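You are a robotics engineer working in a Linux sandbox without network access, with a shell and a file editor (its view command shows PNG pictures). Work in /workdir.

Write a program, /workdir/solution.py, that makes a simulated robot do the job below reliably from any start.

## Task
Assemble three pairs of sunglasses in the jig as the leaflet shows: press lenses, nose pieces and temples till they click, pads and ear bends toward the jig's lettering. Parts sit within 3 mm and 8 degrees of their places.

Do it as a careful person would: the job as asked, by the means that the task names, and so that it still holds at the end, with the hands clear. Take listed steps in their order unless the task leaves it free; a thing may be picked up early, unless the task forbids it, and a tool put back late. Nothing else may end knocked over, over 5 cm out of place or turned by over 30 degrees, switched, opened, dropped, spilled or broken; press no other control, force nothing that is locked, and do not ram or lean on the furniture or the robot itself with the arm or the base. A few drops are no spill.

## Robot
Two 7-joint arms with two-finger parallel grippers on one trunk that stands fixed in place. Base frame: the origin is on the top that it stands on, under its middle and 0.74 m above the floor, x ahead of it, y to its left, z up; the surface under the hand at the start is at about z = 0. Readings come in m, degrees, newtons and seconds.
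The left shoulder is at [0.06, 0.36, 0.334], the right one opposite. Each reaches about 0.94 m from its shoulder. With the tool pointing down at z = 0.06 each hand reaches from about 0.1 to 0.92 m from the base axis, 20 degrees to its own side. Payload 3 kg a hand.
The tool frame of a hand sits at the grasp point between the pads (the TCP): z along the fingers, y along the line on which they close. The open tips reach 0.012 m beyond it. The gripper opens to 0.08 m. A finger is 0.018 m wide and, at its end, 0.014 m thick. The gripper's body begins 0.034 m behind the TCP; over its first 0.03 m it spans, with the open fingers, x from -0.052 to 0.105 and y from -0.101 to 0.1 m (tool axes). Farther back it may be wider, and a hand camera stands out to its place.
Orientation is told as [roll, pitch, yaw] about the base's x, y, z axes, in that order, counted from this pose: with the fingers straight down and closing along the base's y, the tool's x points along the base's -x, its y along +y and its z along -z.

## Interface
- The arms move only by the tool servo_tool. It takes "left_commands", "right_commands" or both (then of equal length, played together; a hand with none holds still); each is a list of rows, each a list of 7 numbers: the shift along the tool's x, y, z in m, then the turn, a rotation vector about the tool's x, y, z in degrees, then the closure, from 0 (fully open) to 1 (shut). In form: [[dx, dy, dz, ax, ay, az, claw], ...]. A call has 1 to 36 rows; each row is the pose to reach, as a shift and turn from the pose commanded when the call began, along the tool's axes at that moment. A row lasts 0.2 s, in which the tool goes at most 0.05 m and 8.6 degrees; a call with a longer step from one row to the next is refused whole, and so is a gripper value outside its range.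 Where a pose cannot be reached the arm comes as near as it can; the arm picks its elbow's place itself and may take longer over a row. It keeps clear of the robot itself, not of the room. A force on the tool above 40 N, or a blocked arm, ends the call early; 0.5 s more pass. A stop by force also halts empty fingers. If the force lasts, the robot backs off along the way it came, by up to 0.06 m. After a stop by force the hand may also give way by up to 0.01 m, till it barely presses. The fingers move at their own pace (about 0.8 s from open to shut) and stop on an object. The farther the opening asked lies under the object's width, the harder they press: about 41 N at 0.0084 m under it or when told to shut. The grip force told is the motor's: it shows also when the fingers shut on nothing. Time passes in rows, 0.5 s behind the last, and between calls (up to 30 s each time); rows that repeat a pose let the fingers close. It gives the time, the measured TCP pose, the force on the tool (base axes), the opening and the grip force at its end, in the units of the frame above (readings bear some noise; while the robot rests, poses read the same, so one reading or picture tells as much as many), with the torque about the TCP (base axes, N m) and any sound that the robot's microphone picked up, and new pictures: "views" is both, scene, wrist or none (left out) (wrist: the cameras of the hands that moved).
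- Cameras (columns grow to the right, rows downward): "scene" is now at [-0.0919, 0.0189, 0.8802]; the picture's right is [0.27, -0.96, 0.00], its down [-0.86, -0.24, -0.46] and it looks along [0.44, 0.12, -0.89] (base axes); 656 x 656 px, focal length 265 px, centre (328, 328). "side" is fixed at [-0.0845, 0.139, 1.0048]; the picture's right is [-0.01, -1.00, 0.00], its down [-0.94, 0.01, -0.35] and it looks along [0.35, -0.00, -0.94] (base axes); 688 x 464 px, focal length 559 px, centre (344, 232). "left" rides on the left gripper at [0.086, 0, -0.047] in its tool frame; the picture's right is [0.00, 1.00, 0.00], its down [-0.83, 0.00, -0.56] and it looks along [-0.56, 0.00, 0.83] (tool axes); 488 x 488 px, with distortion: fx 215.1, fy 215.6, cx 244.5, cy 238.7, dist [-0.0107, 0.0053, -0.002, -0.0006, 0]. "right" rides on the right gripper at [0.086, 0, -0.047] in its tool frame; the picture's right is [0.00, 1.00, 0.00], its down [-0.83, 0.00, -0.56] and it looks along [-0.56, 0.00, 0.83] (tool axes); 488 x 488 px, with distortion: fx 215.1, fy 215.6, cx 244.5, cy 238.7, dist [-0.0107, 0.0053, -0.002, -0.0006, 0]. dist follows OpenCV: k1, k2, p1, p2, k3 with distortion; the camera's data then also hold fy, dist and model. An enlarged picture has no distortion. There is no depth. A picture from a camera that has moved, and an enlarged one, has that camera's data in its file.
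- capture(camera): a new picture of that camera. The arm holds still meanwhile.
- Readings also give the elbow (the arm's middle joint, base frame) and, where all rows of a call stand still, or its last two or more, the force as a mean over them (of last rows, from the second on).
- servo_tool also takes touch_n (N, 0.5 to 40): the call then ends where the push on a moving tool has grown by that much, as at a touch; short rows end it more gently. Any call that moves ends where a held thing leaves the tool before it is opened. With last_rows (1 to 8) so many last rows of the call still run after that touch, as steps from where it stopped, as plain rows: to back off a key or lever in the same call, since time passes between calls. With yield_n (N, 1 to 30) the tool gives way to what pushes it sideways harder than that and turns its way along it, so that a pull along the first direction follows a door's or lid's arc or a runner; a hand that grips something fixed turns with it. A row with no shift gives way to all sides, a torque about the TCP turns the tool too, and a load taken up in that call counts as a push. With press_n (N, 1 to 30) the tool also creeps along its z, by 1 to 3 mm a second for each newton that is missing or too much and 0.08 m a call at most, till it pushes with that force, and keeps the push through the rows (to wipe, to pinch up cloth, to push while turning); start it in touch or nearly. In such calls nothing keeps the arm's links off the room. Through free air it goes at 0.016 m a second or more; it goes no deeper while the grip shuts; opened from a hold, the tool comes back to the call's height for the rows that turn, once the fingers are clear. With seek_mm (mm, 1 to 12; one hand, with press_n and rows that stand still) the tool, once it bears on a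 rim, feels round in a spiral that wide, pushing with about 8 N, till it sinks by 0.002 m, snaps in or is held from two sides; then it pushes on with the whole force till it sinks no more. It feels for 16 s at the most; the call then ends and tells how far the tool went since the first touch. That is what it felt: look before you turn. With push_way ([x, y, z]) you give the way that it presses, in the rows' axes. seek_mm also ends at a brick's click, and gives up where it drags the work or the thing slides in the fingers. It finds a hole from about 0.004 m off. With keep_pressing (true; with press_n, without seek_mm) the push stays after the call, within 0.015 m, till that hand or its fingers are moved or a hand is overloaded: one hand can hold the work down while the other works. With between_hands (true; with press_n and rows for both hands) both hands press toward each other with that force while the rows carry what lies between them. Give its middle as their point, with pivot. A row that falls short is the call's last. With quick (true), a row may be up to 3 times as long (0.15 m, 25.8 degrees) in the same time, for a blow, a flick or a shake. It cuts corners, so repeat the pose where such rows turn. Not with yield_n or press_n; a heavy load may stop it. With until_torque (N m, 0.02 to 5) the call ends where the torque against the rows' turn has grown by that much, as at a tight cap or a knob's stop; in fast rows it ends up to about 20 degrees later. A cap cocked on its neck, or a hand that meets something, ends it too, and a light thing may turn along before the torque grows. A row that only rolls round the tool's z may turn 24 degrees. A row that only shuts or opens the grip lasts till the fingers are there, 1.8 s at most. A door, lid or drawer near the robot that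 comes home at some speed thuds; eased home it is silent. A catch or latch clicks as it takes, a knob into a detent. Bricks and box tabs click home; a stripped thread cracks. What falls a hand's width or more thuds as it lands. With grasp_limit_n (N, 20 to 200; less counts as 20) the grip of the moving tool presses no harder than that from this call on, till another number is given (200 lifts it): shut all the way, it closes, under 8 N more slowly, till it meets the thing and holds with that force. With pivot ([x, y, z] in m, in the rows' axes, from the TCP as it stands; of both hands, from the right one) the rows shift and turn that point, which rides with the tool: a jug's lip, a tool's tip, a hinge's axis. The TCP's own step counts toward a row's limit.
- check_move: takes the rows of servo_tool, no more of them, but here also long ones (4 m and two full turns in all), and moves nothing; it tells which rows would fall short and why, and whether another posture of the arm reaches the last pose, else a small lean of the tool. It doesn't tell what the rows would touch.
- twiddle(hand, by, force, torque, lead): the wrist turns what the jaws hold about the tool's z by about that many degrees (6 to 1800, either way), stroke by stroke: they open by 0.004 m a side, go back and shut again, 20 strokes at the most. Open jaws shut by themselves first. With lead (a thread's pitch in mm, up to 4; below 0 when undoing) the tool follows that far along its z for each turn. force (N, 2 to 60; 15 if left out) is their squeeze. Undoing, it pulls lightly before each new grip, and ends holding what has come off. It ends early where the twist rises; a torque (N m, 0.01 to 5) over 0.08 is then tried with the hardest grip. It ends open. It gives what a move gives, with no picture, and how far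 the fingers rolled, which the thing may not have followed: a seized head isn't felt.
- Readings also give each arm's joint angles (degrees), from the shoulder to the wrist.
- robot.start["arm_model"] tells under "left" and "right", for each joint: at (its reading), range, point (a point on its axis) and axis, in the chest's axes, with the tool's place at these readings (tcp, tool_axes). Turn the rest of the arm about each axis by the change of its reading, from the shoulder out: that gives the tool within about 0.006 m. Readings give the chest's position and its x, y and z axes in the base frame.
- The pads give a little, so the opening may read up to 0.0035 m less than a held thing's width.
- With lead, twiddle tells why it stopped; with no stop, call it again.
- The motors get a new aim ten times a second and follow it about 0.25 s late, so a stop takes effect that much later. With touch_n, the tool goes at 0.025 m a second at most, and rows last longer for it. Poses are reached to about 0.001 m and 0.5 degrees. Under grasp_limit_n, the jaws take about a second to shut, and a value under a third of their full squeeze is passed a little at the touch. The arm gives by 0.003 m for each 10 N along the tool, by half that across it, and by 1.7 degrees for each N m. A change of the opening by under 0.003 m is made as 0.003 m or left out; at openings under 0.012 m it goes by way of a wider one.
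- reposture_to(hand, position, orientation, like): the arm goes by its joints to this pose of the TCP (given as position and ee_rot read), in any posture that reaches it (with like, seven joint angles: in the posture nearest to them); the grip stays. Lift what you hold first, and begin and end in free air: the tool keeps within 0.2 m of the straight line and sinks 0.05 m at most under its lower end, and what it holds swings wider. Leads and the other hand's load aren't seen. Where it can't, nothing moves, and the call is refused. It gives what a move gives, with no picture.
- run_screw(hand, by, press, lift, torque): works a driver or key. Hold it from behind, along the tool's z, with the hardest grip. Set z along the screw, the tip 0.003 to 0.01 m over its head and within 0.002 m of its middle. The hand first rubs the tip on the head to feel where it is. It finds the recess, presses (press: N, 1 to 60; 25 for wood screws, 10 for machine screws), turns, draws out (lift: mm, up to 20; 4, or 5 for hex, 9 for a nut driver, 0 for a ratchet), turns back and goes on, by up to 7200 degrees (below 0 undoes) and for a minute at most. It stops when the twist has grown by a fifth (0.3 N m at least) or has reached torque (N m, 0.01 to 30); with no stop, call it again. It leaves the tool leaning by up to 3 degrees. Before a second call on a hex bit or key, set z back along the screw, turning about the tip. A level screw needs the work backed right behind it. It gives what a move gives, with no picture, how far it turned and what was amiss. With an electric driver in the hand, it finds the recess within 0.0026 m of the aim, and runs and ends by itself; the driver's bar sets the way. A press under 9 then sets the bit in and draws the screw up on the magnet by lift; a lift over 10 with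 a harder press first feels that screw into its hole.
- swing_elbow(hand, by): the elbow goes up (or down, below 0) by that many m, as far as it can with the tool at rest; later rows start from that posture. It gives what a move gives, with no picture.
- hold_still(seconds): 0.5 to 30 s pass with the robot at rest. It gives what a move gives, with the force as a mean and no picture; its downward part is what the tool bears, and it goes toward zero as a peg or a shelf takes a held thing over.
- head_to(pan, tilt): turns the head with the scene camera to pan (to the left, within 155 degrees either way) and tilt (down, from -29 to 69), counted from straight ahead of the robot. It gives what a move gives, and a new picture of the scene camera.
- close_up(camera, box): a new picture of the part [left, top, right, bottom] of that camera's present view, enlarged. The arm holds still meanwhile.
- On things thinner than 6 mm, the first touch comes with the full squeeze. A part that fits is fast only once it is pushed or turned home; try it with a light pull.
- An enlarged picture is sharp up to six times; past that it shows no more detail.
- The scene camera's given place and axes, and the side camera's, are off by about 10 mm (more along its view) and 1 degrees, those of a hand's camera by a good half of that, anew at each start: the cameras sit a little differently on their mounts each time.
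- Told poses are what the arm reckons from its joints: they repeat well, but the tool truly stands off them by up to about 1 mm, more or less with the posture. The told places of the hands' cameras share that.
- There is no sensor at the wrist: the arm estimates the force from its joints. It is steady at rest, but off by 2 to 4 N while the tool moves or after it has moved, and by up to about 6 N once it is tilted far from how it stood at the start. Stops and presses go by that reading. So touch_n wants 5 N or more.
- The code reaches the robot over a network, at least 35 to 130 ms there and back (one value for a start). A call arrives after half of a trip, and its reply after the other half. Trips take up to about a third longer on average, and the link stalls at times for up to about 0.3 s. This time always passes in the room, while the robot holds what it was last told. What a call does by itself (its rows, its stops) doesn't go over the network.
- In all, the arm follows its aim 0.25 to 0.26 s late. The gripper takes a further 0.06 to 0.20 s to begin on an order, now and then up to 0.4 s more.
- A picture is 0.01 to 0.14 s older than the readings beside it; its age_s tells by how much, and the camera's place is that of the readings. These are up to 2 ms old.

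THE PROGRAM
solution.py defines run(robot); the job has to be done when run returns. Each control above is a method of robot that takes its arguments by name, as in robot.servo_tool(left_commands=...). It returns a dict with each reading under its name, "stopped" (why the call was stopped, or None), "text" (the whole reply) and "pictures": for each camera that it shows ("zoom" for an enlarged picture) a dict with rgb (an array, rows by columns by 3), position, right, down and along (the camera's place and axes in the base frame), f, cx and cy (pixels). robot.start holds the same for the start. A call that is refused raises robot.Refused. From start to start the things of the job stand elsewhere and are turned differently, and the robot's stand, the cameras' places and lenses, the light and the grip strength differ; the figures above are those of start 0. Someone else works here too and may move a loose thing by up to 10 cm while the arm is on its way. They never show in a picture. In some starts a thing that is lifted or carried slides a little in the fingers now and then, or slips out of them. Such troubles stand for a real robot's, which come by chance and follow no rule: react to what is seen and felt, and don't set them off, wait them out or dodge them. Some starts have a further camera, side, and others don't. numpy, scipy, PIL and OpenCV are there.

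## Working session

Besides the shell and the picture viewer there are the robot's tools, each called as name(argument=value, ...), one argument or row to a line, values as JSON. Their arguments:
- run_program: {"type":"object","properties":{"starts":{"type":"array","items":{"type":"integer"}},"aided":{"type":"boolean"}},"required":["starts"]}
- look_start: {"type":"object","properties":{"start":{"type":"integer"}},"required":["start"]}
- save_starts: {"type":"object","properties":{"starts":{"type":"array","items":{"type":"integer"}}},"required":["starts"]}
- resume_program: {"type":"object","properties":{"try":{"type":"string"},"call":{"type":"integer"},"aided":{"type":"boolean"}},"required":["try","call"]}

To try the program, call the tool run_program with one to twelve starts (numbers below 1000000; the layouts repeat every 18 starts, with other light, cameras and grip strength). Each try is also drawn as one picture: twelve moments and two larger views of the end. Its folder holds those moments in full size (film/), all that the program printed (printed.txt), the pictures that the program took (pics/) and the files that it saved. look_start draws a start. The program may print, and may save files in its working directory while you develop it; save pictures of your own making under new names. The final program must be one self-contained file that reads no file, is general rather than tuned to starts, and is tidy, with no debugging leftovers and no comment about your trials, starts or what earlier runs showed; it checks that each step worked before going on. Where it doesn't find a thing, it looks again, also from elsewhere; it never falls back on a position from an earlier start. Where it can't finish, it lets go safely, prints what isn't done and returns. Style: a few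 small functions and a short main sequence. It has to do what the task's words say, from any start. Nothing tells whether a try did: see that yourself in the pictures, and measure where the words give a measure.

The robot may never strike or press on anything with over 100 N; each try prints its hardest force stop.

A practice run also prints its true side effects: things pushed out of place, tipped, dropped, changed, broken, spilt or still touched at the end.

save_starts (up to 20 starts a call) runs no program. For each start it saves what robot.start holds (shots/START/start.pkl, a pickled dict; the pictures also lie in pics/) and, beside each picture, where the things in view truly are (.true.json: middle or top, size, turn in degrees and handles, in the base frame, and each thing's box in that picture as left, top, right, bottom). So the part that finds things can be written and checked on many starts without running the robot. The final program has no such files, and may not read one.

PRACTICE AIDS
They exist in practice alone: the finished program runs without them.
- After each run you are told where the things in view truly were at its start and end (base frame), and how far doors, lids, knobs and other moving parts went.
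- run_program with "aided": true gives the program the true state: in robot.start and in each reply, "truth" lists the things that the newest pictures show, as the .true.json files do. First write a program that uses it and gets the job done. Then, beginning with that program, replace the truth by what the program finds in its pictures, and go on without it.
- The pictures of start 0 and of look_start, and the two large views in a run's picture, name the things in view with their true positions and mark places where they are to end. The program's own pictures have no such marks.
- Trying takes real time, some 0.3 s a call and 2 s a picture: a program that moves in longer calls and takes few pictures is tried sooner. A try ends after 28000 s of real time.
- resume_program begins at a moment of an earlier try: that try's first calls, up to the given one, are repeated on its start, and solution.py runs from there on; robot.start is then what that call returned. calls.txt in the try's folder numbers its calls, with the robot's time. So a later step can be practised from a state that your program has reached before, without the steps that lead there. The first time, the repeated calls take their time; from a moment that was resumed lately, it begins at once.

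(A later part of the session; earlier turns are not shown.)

```bash
cd /workdir && cat src/40_parts.py src/50_arm.py
```

```text
# ---------------------------------------------------------------- the parts and their grips

Grip = namedtuple('Grip', 'pose opening width cost rough', defaults=[False])
Seat = namedtuple('Seat', 'kind colour place')
TILTS = range(-40, 41, 10)


def tip_drop(tilt):
    """How far the rounded fingertips reach below the middle of the pads when the hand leans."""
    sine, cosine = np.sin(np.radians(abs(tilt))), np.cos(np.radians(tilt))
    return max(x * sine + z * cosine for x, z in ((5.5, 9), (7.9, 7.6), (8.8, 5.7)))


def grips(tips, opening, width, cost=0, tilts=TILTS):
    """Grips that close along the y of a frame, with the fingertips just down to its origin."""
    return [Grip(tips @ shift(z=tip_drop(tilt)) @ turn('y', tilt) @ turn('z', flip) @ DOWN @ shift(z=-3),
                 opening, width, cost + abs(tilt) / 40) for tilt in tilts for flip in (0, 180)]


def yaws(step, stop=360, rest=np.eye(4)):
    return list(turns('z', range(0, stop, step)) @ rest)


def tilted(attitudes, tilts, asides):
    """Four groups of attitudes that are tilted, toward the four sides."""
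    return [[turn('yz', tilt, way + aside) @ turn('z', -way - aside) @ attitude
             for tilt, aside, attitude in product(tilts, asides, attitudes)] for way in range(0, 360, 90)]


@dataclass(eq=False)
class Kind:
    """A sort of part."""
    name: str
    count: int
    shape: Shape
    tint: tuple
    attitudes: list                 # groups of ways in which it may lie
    grips: list
    twins: tuple = (np.eye(4),)     # turns that leave it the same
    flips: tuple = (np.eye(4),)     # turns that only leave it looking the same
    rests: tuple = (np.eye(4),)     # how it can be laid down
    leans: tuple = (0,)             # how far from level it may come to its seat
    grain: float = .45              # mm a pixel for fitting
    sure: float = .27               # the merit from which a sighting counts
    force: float = 22               # of the grip
    slack: float = 3                # how far above a grip the fingers may stop
    leeway: float = 2.5             # how far the jaws may close on it as it settles between them
    gap: float = 3.5                # how far above its seat it may touch

    def __post_init__(self):
        self.cloud = self.shape.cloud(2)
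        self.hull = self.cloud[ConvexHull(self.cloud).vertices]
        self.box = np.array([[self.cloud.min(0), self.cloud.max(0)]])


class Part:
    def __init__(self, kind, pose, merit):
        self.kind, self.pose, self.merit, self.seat, self.tries = kind, pose, merit, None, 0
        self.may_have_tumbled, self.was_held = True, False

    def middle(self):
        return apply(self.pose, self.kind.shape.middle)[0]

    def cloud(self):
        return apply(self.pose, self.kind.cloud)

    def stands(self):
        return np.ptp(self.cloud()[:, 2]) > 125

    def is_doubtful(self):
        """A part that has defied several tries to grip it may be a mistaken sighting."""
        return not self.seat and not self.was_held and self.tries % 5 == 4

    def may_be_flipped(self):
        return self.may_have_tumbled and self.kind in LENS.values()

    def rough_grips(self):
        """Grips across the part as it lies, from all sides. They serve to move it but may let it turn."""
        found = []
        for yaw in yaws(10, 180):
            points = apply(inv(yaw), self.cloud())
            sides = [points[np.abs(points[:, 1] - end(points[:, 1])) < .7] for end in (np.min, np.max)]
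            a, b = (side.mean(0) for side in sides)
            if (np.abs(b - a) < (13, 60, 5)).all() and np.ptp(np.vstack(sides)[:, 0]) < 45:
                for depth in (.3, 1, 3):
                    aside = rng.uniform(-4, 4) * (self.tries > 2)
                    tips = inv(self.pose) @ yaw @ shift(*(a + b) / 2) @ shift(aside, 0, -abs(b[2] - a[2]) / 2 - depth)
                    found += grips(tips, b[1] - a[1] + 9, b[1] - a[1], 4 + abs(b[0] - a[0]) / 8 - depth / 4,
                                   (-54, -46, -35, -24, -12, 0, 12, 24, 35, 46, 54))
        return [grip._replace(rough=True) for grip in found]


def front_kind(colour, tint):
    lens = LENSES[colour]
    bridge = 23.2 if colour == 'black' else 27.5
    choices = grips(shift(z=1.2), 52, bridge) + grips(shift(z=2.8), 52, bridge, 1.5)
    for side in (-1, 1):
        choices += grips(shift(0, 33 * side, 1.5) @ turn('z', 90), 2 * lens[0] + 18, 2 * lens[0] + 7, 2.5)
        choices += grips(shift(8, 67 * side, 6) @ turn('z', 90), 24, 12, 3.5)
        inner, outer = (oval(0, 33 * side, 1.2, *lens, offset, 12) for offset in (-1.3, 4))
        for a, b in zip(inner, outer):
            if abs(a[0]) > 1:
                heading = np.degrees(np.arctan2(a[0] - b[0], b[1] - a[1]))
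                choices += grips(frame((a + b) / 2) @ turn('z', heading), 15, 5, 4, range(-40, 41, 20))
    choices += [grip._replace(pose=shift(z=6.4) @ turn('x', 180) @ grip.pose) for grip in choices if grip.width > 20]
    rests = [np.eye(4), turn('yx', 11, 180)]
    return Kind(f'{colour} front', 1, front_shape(lens), tint, [yaws(5, rest=rest) for rest in rests], choices,
                rests=rests, leeway=6, gap=2.5)


def lens_kind(colour, name, tint):
    half_x, half_y, _ = LENSES[colour]
    choices = grips(shift(z=-.5), 2 * half_y + 12, 2 * half_y - 1, 2)
    for aside, height, cost in ((0, -.5, 0), (0, .6, 3), (-4, .3, 4), (4, .3, 4)):
        choices += grips(shift(0, aside, height) @ turn('z', 90), 2 * half_x + 12, 2 * half_x - 1, cost)
    flat, flips = yaws(180 if half_x == half_y else 30, 180), [np.eye(4), shift(z=2) @ turn('x', 180)]
    return Kind(f'{name} lens', 2, lens_shape(LENSES[colour]), tint, [flat, *tilted(flat, (30, 55), (-30, 0, 30))], choices,
                twins=yaws(20 if half_x == half_y else 180), flips=flips, rests=flips, leans=(0, -6, 6),
                sure=.36, slack=1.5, gap=7)


def nose_kind():
    choices, flips = [], [np.eye(4), turn('x', 180)]
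    for side in (-1, 1):
        across = turn('z', -17.6 * side) @ shift(-8, -4.05 * side)
        choices += grips(across @ shift(z=-2.8), 30, 19) + grips(across, 26, 19, 1.5)
    sideways = turn('zx', -17.6, 90)
    attitudes = [yaws(15), yaws(15, rest=sideways) + yaws(20, rest=turn('y', -90)), *tilted(yaws(15), [30], [0])]
    return Kind('nose piece', 3, nose_shape(), ((.25, .02, -.01), (.35, .08, .08)), attitudes, choices,
                flips=flips, rests=[*flips, *sideways @ flips], grain=.23, sure=.24)


def temple_kind(colour, tint):
    choices = [grip for x, z, cost in ((-4, 94, 0), (-8, 101, .5), (-12.5, 107, 1))
               for grip in grips(shift(x, 0, z), 22, 4.5, cost, range(-50, 51, 10))]
    for roll, (z, width, cost) in product(range(0, 360, 90), ((80, 6.2, 4), (62, 6.9, 4.5), (44, 8, 5))):
        across, height = (width, 4.5) if roll % 180 else (4.5, width)
        choices += grips(shift(z=z) @ turn('yz', 90, roll) @ shift(z=.8 - height / 2), 20, across, cost)
    attitudes = [yaws(4, rest=turn('yzx', 12, roll, 90)) for roll in range(0, 360, 45)]
    return Kind(f'{colour} temple', 2, temple_shape(), tint, attitudes, choices,
                rests=[*turns('x', (90, -90)), *turns('y', (-60, 60))], sure=.2, force=200, gap=4)


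FRONT = {'cream': front_kind('cream', ((-.08, .08, -.16), (.4, .1, .1))),
         'red': front_kind('red', ((-1.1, 1.05, -.08), (.5, .35, .2))),
         'black': front_kind('black', ((-1.6, .1, -.1), (.5, .2, .2)))}
TEMPLE = {'cream': temple_kind('cream', ((-.25, .12, -.2), (.4, .08, .09))),
          'red': temple_kind('red', ((-1.2, .95, -.22), (.5, .35, .22))),
          'black': temple_kind('black', ((-1.55, .2, -.25), (.5, .18, .25)))}
LENS = {'cream': lens_kind('cream', 'blue', ((-.8, -.25, .7), (.45, .3, .35))),
        'red': lens_kind('red', 'brown', ((-1.15, .5, -.55), (.45, .2, .28))),
        'black': lens_kind('black', 'green', ((-1, -.45, -.4), (.45, .25, .25)))}
NOSE = nose_kind()
KINDS = [*FRONT.values(), *LENS.values(), NOSE, *TEMPLE.values()]
STEPS = [[Seat(FRONT[c], c, (row, 0, 13)) for c, row in ROWS.items()],
         [Seat(LENS[c], c, (row, y, 15.6)) for c, row in ROWS.items() for y in (-33, 33)],
         [Seat(NOSE, c, (row + 8, 0, 23.8)) for c, row in ROWS.items()],
         [Seat(TEMPLE[c], c, (row + 8, y, 25.4)) for c, row in ROWS.items() for y in (-66.5, 66.5)]]


def merit(kind, pose, pictures):
    """From 0 to 1, how well the pictures show a part of this kind at a pose."""
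    marks = []
    for picture in pictures:
        colours = skin_colours(kind.shape, pose, picture)
        suits = likeness(colours, picture.grey, kind.tint).sum() / max(len(colours), 10)
        marks.append(support(kind.shape, pose, picture, max(kind.grain, .35)) * suits ** .5)
    return np.prod(marks) ** (1 / len(marks))


def sightings(kind, pictures, point, reach, count, guesses=()):
    """The likeliest parts of a kind within reach of a point, the best first."""
    shape, seeds, found = kind.shape, [(pose, pictures) for pose in guesses], []
    for picture, attitudes in product(pictures, kind.attitudes):
        rough = matches(shape, kind.tint, attitudes, picture, np.r_[point[:2], 14], reach, 4 * kind.grain)
        views = sorted(pictures, key=lambda other: other is not picture)
        seeds += [(pose, views) for pose in rough[:count + 6] if picture.shows(apply(pose, shape.middle))[0]][:count]
    for (pose, views), tilt in product(seeds, (1.5, 15)):
        if likeness(skin_colours(shape, pose, views[0]), views[0].grey, kind.tint).sum() > 10:
            pose = fit(shape, pose, views, (2, 2, 2, tilt, tilt, 8, 7), max(kind.grain, .35))
            way_up = guesses[0][:3, 2] if guesses else UP
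            pose = max(pose @ kind.flips, key=lambda flipped: flipped[:3, 2] @ way_up)
            lies_flat = np.abs(pose[2, :3]).max() > .998
            found.append(Part(kind, pose, merit(kind, pose, pictures) * (1 if lies_flat else .92)))
    return sorted(found, key=lambda part: -part.merit)

# ---------------------------------------------------------------- the arms

class Mishap(Exception):
    """A step did not go as meant."""


class Gone(Mishap):
    """A part is no longer where it was."""

    def __init__(self, part, how):
        super().__init__(f'a {part.kind.name} {how}')
        self.part = part


class Chain:
    """The kinematics of one arm."""

    def __init__(self, start, name):
        model = start['arm_model'][name]
        chest = frame(np.multiply(start['chest position'], 1000), np.transpose(start['chest axes']))
        self.points = apply(chest, np.multiply(model['point'], 1000))
        self.axes = unit(model['axis'] @ chest[:3, :3].T)
        self.tool = chest @ frame(np.multiply(model['tcp'], 1000), np.transpose(model['tool_axes']))
        self.rest = np.array(model['at'])
        self.low, self.high = np.transpose(model['range']) + [[4], [-4]]
        self.low[1] = -60       # the arm is not to swing back, where nothing is known of the room

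    def forward(self, joints):
        """For rows of joint angles: the tool's poses, and points on and directions of the joints' axes."""
        turns = Rotation.from_rotvec((self.axes * (joints - self.rest)[:, :, None]).reshape(-1, 3), degrees=True)
        axes, offset, points, ways = np.eye(3)[None].repeat(len(joints), 0), 0, [], []
        for point, axis, rotation in zip(self.points, self.axes, turns.as_matrix().reshape(-1, 7, 3, 3).swapaxes(0, 1)):
            points.append(axes @ point + offset)
            ways.append(axes @ axis)
            axes = axes @ rotation
            offset = points[-1] - axes @ point
        return frame(offset, axes) @ self.tool, np.stack(points, 1), np.stack(ways, 1)

    def solve(self, pose, joints, rounds=30):
        """Moves rows of joint angles toward a tool pose. Returns them, and which of them reach it."""
        for _ in range(rounds):
            tools, points, ways = self.forward(joints)
            angles = Rotation.from_matrix(pose[:3, :3] @ tools[:, :3, :3].swapaxes(1, 2)).as_rotvec()
            errors = np.c_[place(pose) - place(tools), 200 * angles]
            if np.abs(errors).max() < .5:
                break
            effects = np.concatenate([np.cross(ways, place(tools)[:, None] - points), 200 * ways], 2)
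            weights = np.tile([1, 1, .3, 1, 1, 1, 1], (len(joints), 1))
            for _ in range(2):
                weighted = effects * weights[:, :, None]
                pulls = np.linalg.solve(weighted.swapaxes(1, 2) @ effects + 100 * np.eye(6), errors[:, :, None])
                steps = np.degrees(weighted @ pulls)[:, :, 0]
                weights = np.where(np.where(steps < 0, joints <= self.low, joints >= self.high), .001, weights)
            joints = np.clip(joints + steps / np.maximum(1, np.abs(steps).max(1)[:, None] / 25), self.low, self.high)
        return joints, np.abs(errors).max(1) < 1

    def postures(self, pose):
        """Rows of joint angles that reach a tool pose."""
        sign, (x, y, _) = self.axes[0, 2], place(pose) - self.points[0]
        bends = [(0, 0, 40), (25, 0, 40), (-25, 0, 40), (0, 70, 15), (0, -70, 15)]
        bends += [(elbow, wrist, -15) for elbow in (-30, 0, 30) for wrist in (-140, 140)]
        seeds = np.array([(sign * np.degrees(np.arctan2(y, x)), 10, a, 130, b, c, 0) for a, b, c in bends])
        roll = inv(self.forward(seeds)[0]) @ pose
        seeds[:, 6] = (sign * np.degrees(np.arctan2(roll[:, 1, 0] - roll[:, 0, 1], roll[:, 0, 0] + roll[:, 1, 1]))
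                       + 225) % 360 - 225
        joints, reached = self.solve(pose, seeds)
        return joints[reached]

    def strain(self, joints):
        """How awkward postures are: twisted, or near the joints' ends."""
        room = np.minimum(joints - self.low, self.high - joints)
        return np.abs(joints[:, 4]) / 100 + np.abs(joints[:, 2]) / 60 + np.maximum(0, 1.5 - room / 8).sum(1)

    def bones(self, joints):
        """The middles of balls that fill the arm from the shoulder to the wrist, for rows of joint angles."""
        tools, points, ways = (np.swapaxes(array, 0, 1) for array in self.forward(joints))
        shoulder = [points[1] + side * ways[1] for side in (-70, 0, 70)]
        elbow = [points[2], points[3] - 55 * ways[3], points[3] + 55 * ways[3]]
        forearm = np.linspace(points[3], points[4], 5)
        wrist = [*forearm[3:] - 72 * ways[5], points[6] - 107 * tools[:3, :, 2].T, points[6]]
        return np.stack([*shoulder, *np.linspace(points[1], points[2], 4)[1:-1], *elbow, *forearm, *wrist], 1)


def hand_boxes(narrow, wide):
    """The room that the hand takes with its jaws between two openings, as low and high corners in the tool frame."""
    boxes = [(-24, -105, -100, 24, 105, -32), (-36, -50, -110, 36, 50, -42), (-48, -48, -200, 48, 48, -97),
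             (-56, -19, -88, -28, 19, -40), (30, -21, -103, 113, 21, -42)]
    for half, inner, outer, back, tip in ((5.5, 0, 14.5, 0, 12), (8.8, 0, 15, -7, 9.5), (10, 8, 21, -16, -6),
                                          (10.5, 13, 27, -37, -16)):
        near, far = narrow / 2 + inner, wide / 2 + outer
        boxes += [(-half, near, back, half, far, tip), (-half, -far, back, half, -near, tip)]
    return np.reshape(boxes, (-1, 2, 3))


@cache
def hand_cloud(narrow, wide, step):
    return Shape(*[box(*corners.T.ravel()) for corners in hand_boxes(narrow, wide)]).cloud(step)


BALL = 70 * unit(Shape(box(-1, 1, -1, 1, -1, 1)).cloud(.5))


def camera_pose(shot):
    axes = Rotation.from_matrix(np.transpose([shot['right'], shot['down'], shot['along']])).as_matrix()
    return frame(np.multiply(shot['position'], 1000), axes)


class Arm:
    """One arm with its gripper and camera."""

    def __init__(self, robot, name):
        self.robot, self.name, self.chain = robot, name, Chain(robot.start, name)
        self.lens = robot.start['pictures'][name]
        self.mount, self.grey, self.claw, self.snapped = np.eye(4), 160, 0, False
        self.held, self.grip, self.failures, self.trail = None, None, [], []
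        self.read(robot.start)
        self.aim, self.camera = self.pose, inv(self.pose) @ camera_pose(self.lens)
        self.base = self.chain.points[0, :2]
        self.foot = Shape(solid(lathe(*self.base, [(100, 0), (100, 20), (82, 50), (82, 420)], 40))).cloud(15)
        self.parking = shift(350, self.base[1], 700) @ DOWN
        postures = self.chain.postures(self.parking)
        self.parked = postures[self.chain.strain(postures).argmin()]

    def read(self, reply):
        position, angles = np.multiply(reply[f'{self.name}_position'], 1000), reply[f'{self.name}_ee_rot']
        self.pose, self.joints = frame(position) @ turn('xyz', *angles) @ DOWN, np.array(reply[f'{self.name}_joint angles'])
        self.width, self.push = reply[f'{self.name}_gripper_width'] * 1000, reply[f'{self.name}_contact_force'][2]
        self.snapped |= 'snap' in reply['text']
        if self.held:
            self.held.pose = self.pose @ inv(self.grip.pose)
            if self.width < 1.2 or 'left the tool' in reply['text']:
                part, self.held, self.aim = self.held, None, self.pose
                raise Gone(part, 'slipped out of the fingers')
            if self.width < self.grip.width - (6 if self.grip.rough else self.held.kind.leeway):
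                self.grip, self.aim = self.grip._replace(width=self.width, rough=True), self.pose
                raise Mishap(f'a {self.held.kind.name} has turned in the fingers')
        return reply

    def body(self, joints):
        """Points on the arm and its hand in a posture."""
        bones, tool = self.chain.bones(joints[None])[0], self.chain.forward(joints[None])[0][0]
        return np.vstack([self.foot, *bones[:, None] + BALL, apply(tool, hand_cloud(0, 80, 15))])

    def play(self, poses, **options):
        """Leads the tool through poses, one a row."""
        rows = np.c_[twist(inv(self.aim) @ np.array(poses)) / ([1000] * 3 + [1] * 3), np.full(len(poses), self.claw)]
        reply = self.read(self.robot.servo_tool(**{f'{self.name}_commands': rows.tolist()}, **options))
        strayed = reply['stopped'] or norm(place(poses[-1]) - place(self.pose)) > 1.5
        self.aim = self.pose if strayed else poses[-1]
        return reply

    def glide(self, goal, step=12, **options):
        """Moves the tool in a straight line."""
        way = twist(inv(self.aim) @ goal)
        count = int(np.clip(np.ceil(max(norm(way[:3]) / step, norm(way[3:]) / 4)), 1, 35))
        return self.play([*self.aim @ untwist(np.linspace(0, way, count + 1)[1:]), goal], **options)

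    def lower(self, goal):
        """Moves over a pose, then gently down to it or to a touch on the way. Returns how far above it the tool ends."""
        self.glide(shift(z=self.aim[2, 3] - goal[2, 3]) @ goal)
        if self.aim[2, 3] - goal[2, 3] < 25 or not self.glide(shift(z=18) @ goal, 4, touch_n=8)['stopped']:
            self.glide(goal, 1.2, touch_n=6)
        return self.pose[2, 3] - goal[2, 3]

    def rise(self, height):
        """Lifts the tool straight up to a height."""
        for _ in range(2):
            if self.pose[2, 3] < height - 3:
                self.glide(shift(z=height - self.aim[2, 3]) @ self.aim, 8)

    def jaws(self, opening, **options):
        claw = float(np.clip(1 - opening / 80, 0, 1))
        if claw != self.claw or options:
            self.claw = claw
            self.play([self.aim] * 2, **options)

    def release(self, opening):
        """Slackens the grip before it opens, so that the pads do not flick a light part away."""
        self.held = None
        self.jaws(self.width)
        self.jaws(opening)

    def press(self):
        """Pushes down harder and harder, then eases off. Tells whether something snapped.

        The arm gives sideways as it pushes. Bare fingertips are led back, or they would drag the part round."""
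        way, start = (-self.aim[2, :3]).tolist(), self.pose
        pushes = [(0, dict(press_n=force, push_way=way)) for force in range(6, 31, 4)] + [(1.2, {}), (1, {}), (4, {})]
        for depth, options in pushes:
            x, y, _ = place(start - self.pose) * (self.held is None)
            if self.snapped or self.play([shift(x, y, -depth) @ self.aim] * 4, **options)['stopped']:
                break
        if self.push > 8:
            self.glide(shift(z=(self.push - 4) / 3) @ self.aim, 1.5)
        return self.snapped

    def swing(self, joints, pose=None, halve=True):
        """Goes by the joints to a posture, or leads the tool along the same way. Tells whether it got there."""
        pose = self.chain.forward(joints[None])[0][0] if pose is None else pose
        try:
            reply = self.read(self.robot.reposture_to(hand=self.name, position=(place(pose) / 1000).tolist(),
                                                      orientation=roll_pitch_yaw(pose @ DOWN).tolist(), like=joints.tolist()))
            self.aim = self.pose if reply['stopped'] else pose
        except self.robot.Refused:
            if np.abs(joints - self.joints)[[2, 4]].max() > 30:
                return halve and self.swing((self.joints + joints) / 2, None, False) and self.swing(joints, pose, False)
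            reply = self.play([*self.chain.forward(np.linspace(self.joints, joints, 31)[1:-1])[0], pose, pose])
        if reply['stopped']:
            self.failures.append(pose)
            raise Mishap(f'the {self.name} arm was stopped on its way')
        return norm(place(self.pose) - place(pose)) < 5

    def outline(self):
        """The hand as a (shape, pose) pair."""
        return Shape(*finger_solids(self.width), box(-21, 21, -102, 102, -100, -36)), self.pose

    def snap(self, point=None, radius=0, blockers=()):
        """An enlarged picture of what lies within a radius of a point, or of the whole view."""
        lens, size = self.lens, len(self.lens['rgb'])
        corner, side = np.zeros(2), size
        if point is not None:
            local = apply(inv(self.pose @ self.camera @ self.mount), point)[0]
            side = np.clip(2 * lens['f'] * radius * norm(local) / local[2] ** 2, size / 6, size)
            corner = np.clip(local[:2] / local[2] * lens['f'] + (lens['cx'], lens['cy']) - side / 2, 0, size - side)
        shot = self.robot.close_up(camera=self.name, box=[int(v) for v in (*corner, *corner + side)])['pictures']['zoom']
        return Picture(shot['rgb'], camera_pose(shot) @ self.mount, shot['f'], np.array([shot['cx'], shot['cy']]) - .5,
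                       self.grey, [self.outline(), *blockers])
```

```bash
cd /workdir && cat src/10_geometry.py src/20_shapes.py
```

```text
"""Assemble three pairs of sunglasses in the jig.

Lengths are in mm, angles in degrees, and poses are 4x4 matrices in the base frame.
"""
from collections import Counter, namedtuple
from contextlib import suppress
from dataclasses import dataclass
from functools import cache
from itertools import islice, product
from operator import itemgetter

import cv2
import numpy as np
from scipy import fft
from scipy.optimize import least_squares
from scipy.spatial import ConvexHull, KDTree
from scipy.spatial.transform import Rotation

inv, norm, first = np.linalg.inv, np.linalg.norm, itemgetter(0)
rng = np.random.default_rng(0)


# ---------------------------------------------------------------- poses

def frame(place=(0, 0, 0), axes=np.eye(3)):
    pose = np.zeros(np.shape(place)[:-1] + (4, 4))
    pose[..., :3, :3], pose[..., :3, 3], pose[..., 3, 3] = axes, place, 1
    return pose


def shift(x=0, y=0, z=0):
    return frame((x, y, z))


def turn(axes, *angles):
    return frame(axes=Rotation.from_euler(axes, np.squeeze(angles), degrees=True).as_matrix())


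def turns(axis, angles):
    return np.array([turn(axis, angle) for angle in angles])


def twist(pose):
    """A pose as six numbers: its shift and its rotation vector."""
    angles = Rotation.from_matrix(pose[..., :3, :3]).as_rotvec(degrees=True)
    return np.concatenate([pose[..., :3, 3], angles], -1)


def untwist(six):
    six = np.array(six, float)
    return frame(six[..., :3], Rotation.from_rotvec(six[..., 3:], degrees=True).as_matrix())


def apply(pose, points):
    return np.atleast_2d(points) @ np.swapaxes(pose[..., :3, :3], -1, -2) + pose[..., None, :3, 3]


def unit(vectors):
    return vectors / (norm(vectors, axis=-1, keepdims=True) + 1e-12)


def place(pose):
    return pose[..., :3, 3]


def angle(a, b):
    return np.degrees(np.arccos(np.clip(unit(a) @ unit(b), -1, 1)))


def lowest(poses, points):
    return (poses[..., 2, :3] @ points.T).min(-1) + poses[..., 2, 3]


def level(pose, height):
    """A pose with its tilt taken out, at a height."""
    return shift(*place(pose)[:2], height) @ turn('z', np.degrees(np.arctan2(pose[1, 0], pose[0, 0])))


def roll_pitch_yaw(pose):
    (ahead, _, _), (_, cosine, sine), (drop, _, _) = (inv(level(pose, 0)) @ pose)[:3, :3]
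    return np.degrees(np.arctan2((-sine, -drop, pose[1, 0]), (cosine, ahead, pose[0, 0])))


UP, DOWN = np.array([0, 0, 1]), turn('y', 180)


# ---------------------------------------------------------------- shapes

def rectangle(x, y, z, half_x, half_y):
    return np.array([(x + i * half_x, y + j * half_y, z) for i, j in ((-1, -1), (1, -1), (1, 1), (-1, 1))])


def oval(x, y, z, half_x, half_y, power=2, offset=0, count=40):
    """A superellipse, moved outward by an offset."""
    angles = np.arange(count) * 2 * np.pi / count
    ray = np.c_[np.cos(angles), np.sin(angles)]
    rim = ray / norm(ray, power, axis=1)[:, None] * (half_x, half_y)
    outward = unit(np.sign(ray) * np.abs(ray) ** (power - 1) / (half_x, half_y))
    return np.c_[rim + offset * outward + (x, y), np.full(count, z)]


def solid(rings):
    """Closes a stack of rings at both ends. A list of rings that ends as it began is closed already."""
    rings = np.array(rings, float)
    caps = np.broadcast_to(rings.mean(1, keepdims=True), rings.shape)
    return np.concatenate([caps[:1], rings, caps[-1:]])


def box(x0, x1, y0, y1, z0, z1):
    return solid([rectangle((x0 + x1) / 2, (y0 + y1) / 2, z, abs(x1 - x0) / 2, abs(y1 - y0) / 2) for z in (z0, z1)])


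def lathe(x, y, profile, count=20):
    return [oval(x, y, z, radius, radius, count=count) for radius, z in profile]


class Shape:
    """The surface of a rigid thing, made of stacks of rings."""

    def __init__(self, *stacks):
        quads, edges = [], []
        for stack in map(np.array, stacks):
            a, d = stack[:-1], stack[1:]
            b, c = np.roll(a, -1, 1), np.roll(d, -1, 1)
            normal = unit(np.cross(c - a, d - b))
            quads.append(np.stack([a, b, c, d, normal], 2).reshape(-1, 5, 3))
            for end, axis in ((b, 0), (d, 1)):
                edges.append(np.stack([a, end, normal, np.roll(normal, 1, axis)], 2).reshape(-1, 4, 3))
        self.quads, self.edges = np.vstack(quads), np.vstack(edges)
        triangles = np.vstack([self.quads[:, [0, 1, 2]], self.quads[:, [0, 2, 3]]])
        areas = norm(np.cross(triangles[:, 1] - triangles[:, 0], triangles[:, 2] - triangles[:, 0]), axis=1) / 2
        self.triangles = triangles[areas > 1e-6]
        corners = self.quads[:, 0]
        self.middle = (corners.min(0) + corners.max(0)) / 2
        self.radius = norm(corners - self.middle, axis=1).max()

    def cloud(self, step):
        """Points about a step apart on the surface."""
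        points = []
        for a, b, c, d, _ in self.quads:
            u = np.linspace(0, 1, int(max(norm(b - a), norm(c - d)) / step) + 2)[:, None, None]
            v = np.linspace(0, 1, int(max(norm(d - a), norm(c - b)) / step) + 2)[:, None]
            points.append(((a + (b - a) * u) * (1 - v) + (d + (c - d) * u) * v).reshape(-1, 3))
        points = np.vstack(points)
        return points[np.unique(np.round(points / step), axis=0, return_index=True)[1]]

    def hides(self, points, eye):
        """Tells which points lie behind this shape as seen from the eye."""
        rays = self.triangles - eye
        rays = rays[np.linalg.det(rays) < -1e-6]
        sight = points - eye
        weights = inv(rays.transpose(0, 2, 1)).astype(np.float32) @ sight.T.astype(np.float32)
        return ((weights.min(1) > -1e-6) & (weights.sum(1) > 1 + 0.2 / norm(sight, axis=1))).any(0)

    def outline(self, eye, count):
        """Points on the creases and contours that the eye sees, and the edges' directions there."""
        start, end, left, right = self.edges.transpose(1, 0, 2)
        facing = [((eye - start) * normal).sum(1) > 0 for normal in (left, right)]
        seen = (facing[0] != facing[1]) | (facing[0] & ((left * right).sum(1) < 0.8))
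        start, along = start[seen], (end - start)[seen]
        lengths = np.r_[0, np.cumsum(norm(along, axis=1))]
        marks = (np.arange(count) + 0.5) / count * lengths[-1]
        k = np.searchsorted(lengths, marks) - 1
        points = start[k] + unit(along[k]) * (marks - lengths[k])[:, None]
        seen = ~self.hides(points, eye)
        return points[seen], unit(along[k])[seen]

    def skin(self, eye, count):
        """Points on the faces that the eye sees, evenly spread over its view."""
        views = np.maximum(-np.linalg.det(self.triangles - eye), 0)
        k = np.searchsorted(np.cumsum(views), (np.arange(count) + 0.5) / count * views.sum())
        points = (self.triangles[k] * rng.dirichlet((2, 2, 2), count)[:, :, None]).sum(1)
        return points[~self.hides(points, eye)]


def front_shape(lens):
    """Face down on z = 0, brow toward +x."""
    rim = [(3.2, 0), (4, 1.1), (4, 5.5), (3.3, 6.4), (1.5, 6.4), (.3, 4.7), (.3, 2.6), (-1.3, 2.6), (-1.3, 0), (3.2, 0)]
    socket = [(0, 6.5, 5), (12.4, 6.5, 5), (12.4, 4.55, 3.05), (10.9, 3.15, 1.65), (3, 3.15, 1.65)]
    return Shape(*[[oval(0, y, z, *lens, offset) for offset, z in rim] for y in (-33, 33)],
                 *[solid([rectangle(8, y, *level) for level in socket]) for y in (-66.5, 66.5)],
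                 box(4, 12, -12, 12, 1.5, 5.4), solid(lathe(8, 0, [(1.8, 4), (1.8, 9.8), (.9, 10.8)], 12)))


def lens_shape(lens):
    """The lower side of its edge on z = 0, bulging downward."""
    half_x, half_y, power = lens
    levels = [(.01, -1.9), (.6, -1.25), (1, 0), (1, 2), (.6, .75), (.01, .1)]
    return Shape([oval(0, 0, z, half_x * size, half_y * size, power) for size, z in levels])


def nose_shape():
    """The middle of its hub at the origin, pads toward -x."""
    hub = lathe(0, 0, [(5.5, -4.8), (5.5, 4.8), (3.2, 4.8), (2, 3.6), (2, -3.6), (3.2, -4.8), (5.5, -4.8)])
    pad = [(-4.8, .6), (-4.2, 0), (4.2, 0), (4.8, .6)]
    return Shape(hub, *[apply(turn('z', -17.6 * side),
                              solid([oval(-10.2, 3.6 * side, z, 7.1 - cut, 1.72 - cut, 8, 0, 16) for z, cut in pad]))
                        for side in (-1, 1)])


def temple_shape():
    """Upright, its shoulder at the origin, the ear bend toward -x."""
    shaft = [(0, 0, 4.8), (0, 24, 4.8), (0, 60, 3.45), (0, 88, 3), (-4, 101, 3.4), (-12.5, 116, 4.6),
             (-25, 133, 5.4), (-30, 138.2, 2.6)]
    return Shape(solid([rectangle(x, 0, z, half, 2) for x, z, half in shaft]), box(-5.2, 5.2, -2.3, 2.3, 3.2, 6.4),
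                 solid([rectangle(0, 0, z, 3 - cut, 1.5 - cut) for z, cut in ((-6.6, .8), (-5.6, 0), (0, 0))]))


def finger_solids(opening):
    """Both fingers in the tool frame: pad, backing and shank."""
    tip = [(-5.5, 8.8), (8.7, 8.8), (10.6, 7.9), (12, 5.5)]
    sections = [[(z, half, inner, outer) for z, half in tip] for inner, outer in ((0, 9.5), (9.5, 14.5))]
    sections.append([(-37, 10.5, 17.8, 27), (-24, 10, 17.8, 26.7), (-5.5, 8.8, 8.4, 15.7)])
    return [solid([rectangle(0, side * (opening + inner + outer) / 2, z, half, (outer - inner) / 2)
                   for z, half, inner, outer in section]) for section in sections for side in (-1, 1)]


def jig_solids():
    """The jig's plate with its three nests, its lettering toward -x."""
    solids = [box(-117.4, 117.4, -97.4, 97.4, 0, 8)]
    for row in ROWS.values():
        solids.append(box(row - 16, row + 18, -76, 76, 8, 13))
        for side in (-1, 1):
            end = shift(row + 8) @ turn('z', 90 - 90 * side)
            walls = [[rectangle(0, 77 - half, z, 12, half) for z, half in ((8, 2.6), (17.4, 2.6), (20.4, 1.35))]]
            walls += [[rectangle(x * (12 - half), 68.2, z, half, 3.8) for z, half in ((8, 2.6), (17.4, 2.6), (20.4, 1.3))]
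                      for x in (-1, 1)]
            solids += [apply(end, solid(rings)) for rings in walls + [lathe(0, 88, [(6, 8), (6, 8.5)])]]
    return solids


def tray_solids():
    """The trays and the temple rack beside the jig."""
    solids = [box(-111.5, 111.5, 130, 269, 0, 6), box(-111.5, 111.5, -323, -128, 0, 6), box(-123, 123, 313, 356, 0, 6)]
    for row in ROWS.values():
        solids += [box(row - 11, row + 11, 134, 266, 6, 18), box(row - 13, row + 13, -306, -282, 6, 12)]
        solids += [solid(lathe(row, y, [(11, 6), (11, 22)])) for y in (-160, -232)]
    return solids


ROWS = {'cream': -72, 'red': 0, 'black': 72}
LENSES = {'cream': (17, 24, 2), 'red': (22.5, 22.5, 2), 'black': (19, 24, 3.9)}
RACK = [shift(x, 335, 12.5) @ turn('z', -90) @ turn('y', -3) for x in range(-100, 101, 40)]
JIG = Shape(*jig_solids())
NESTS = Shape(*[box(row - 10, row + 12, -55, 55, 12.9, 13) for row in ROWS.values()])
HOLDERS = Shape(*[box(x - 7, x + 7, 325, 345, 6, 32) for x in place(np.array(RACK))[:, 0]])
STATION = Shape(*jig_solids(), *tray_solids())
SHEET = Shape(solid([rectangle(0, 0, 0, 1, 215), rectangle(152, 0, 264, 1, 215)]))
LEAFLET = Shape(solid([rectangle(86, 0, 0, 87, 220), rectangle(163, 0, 268, 10, 220)]))
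SURROUNDINGS = Shape(box(-140, 130, -700, -445, 0, 8), box(-115, 115, -700, -465, 0, 170),
                     box(130, 370, -900, -500, 0, 275), box(365, 366, -900, 610, 0, 1000),
                     box(-700, 365, 595, 596, 0, 1000))
```

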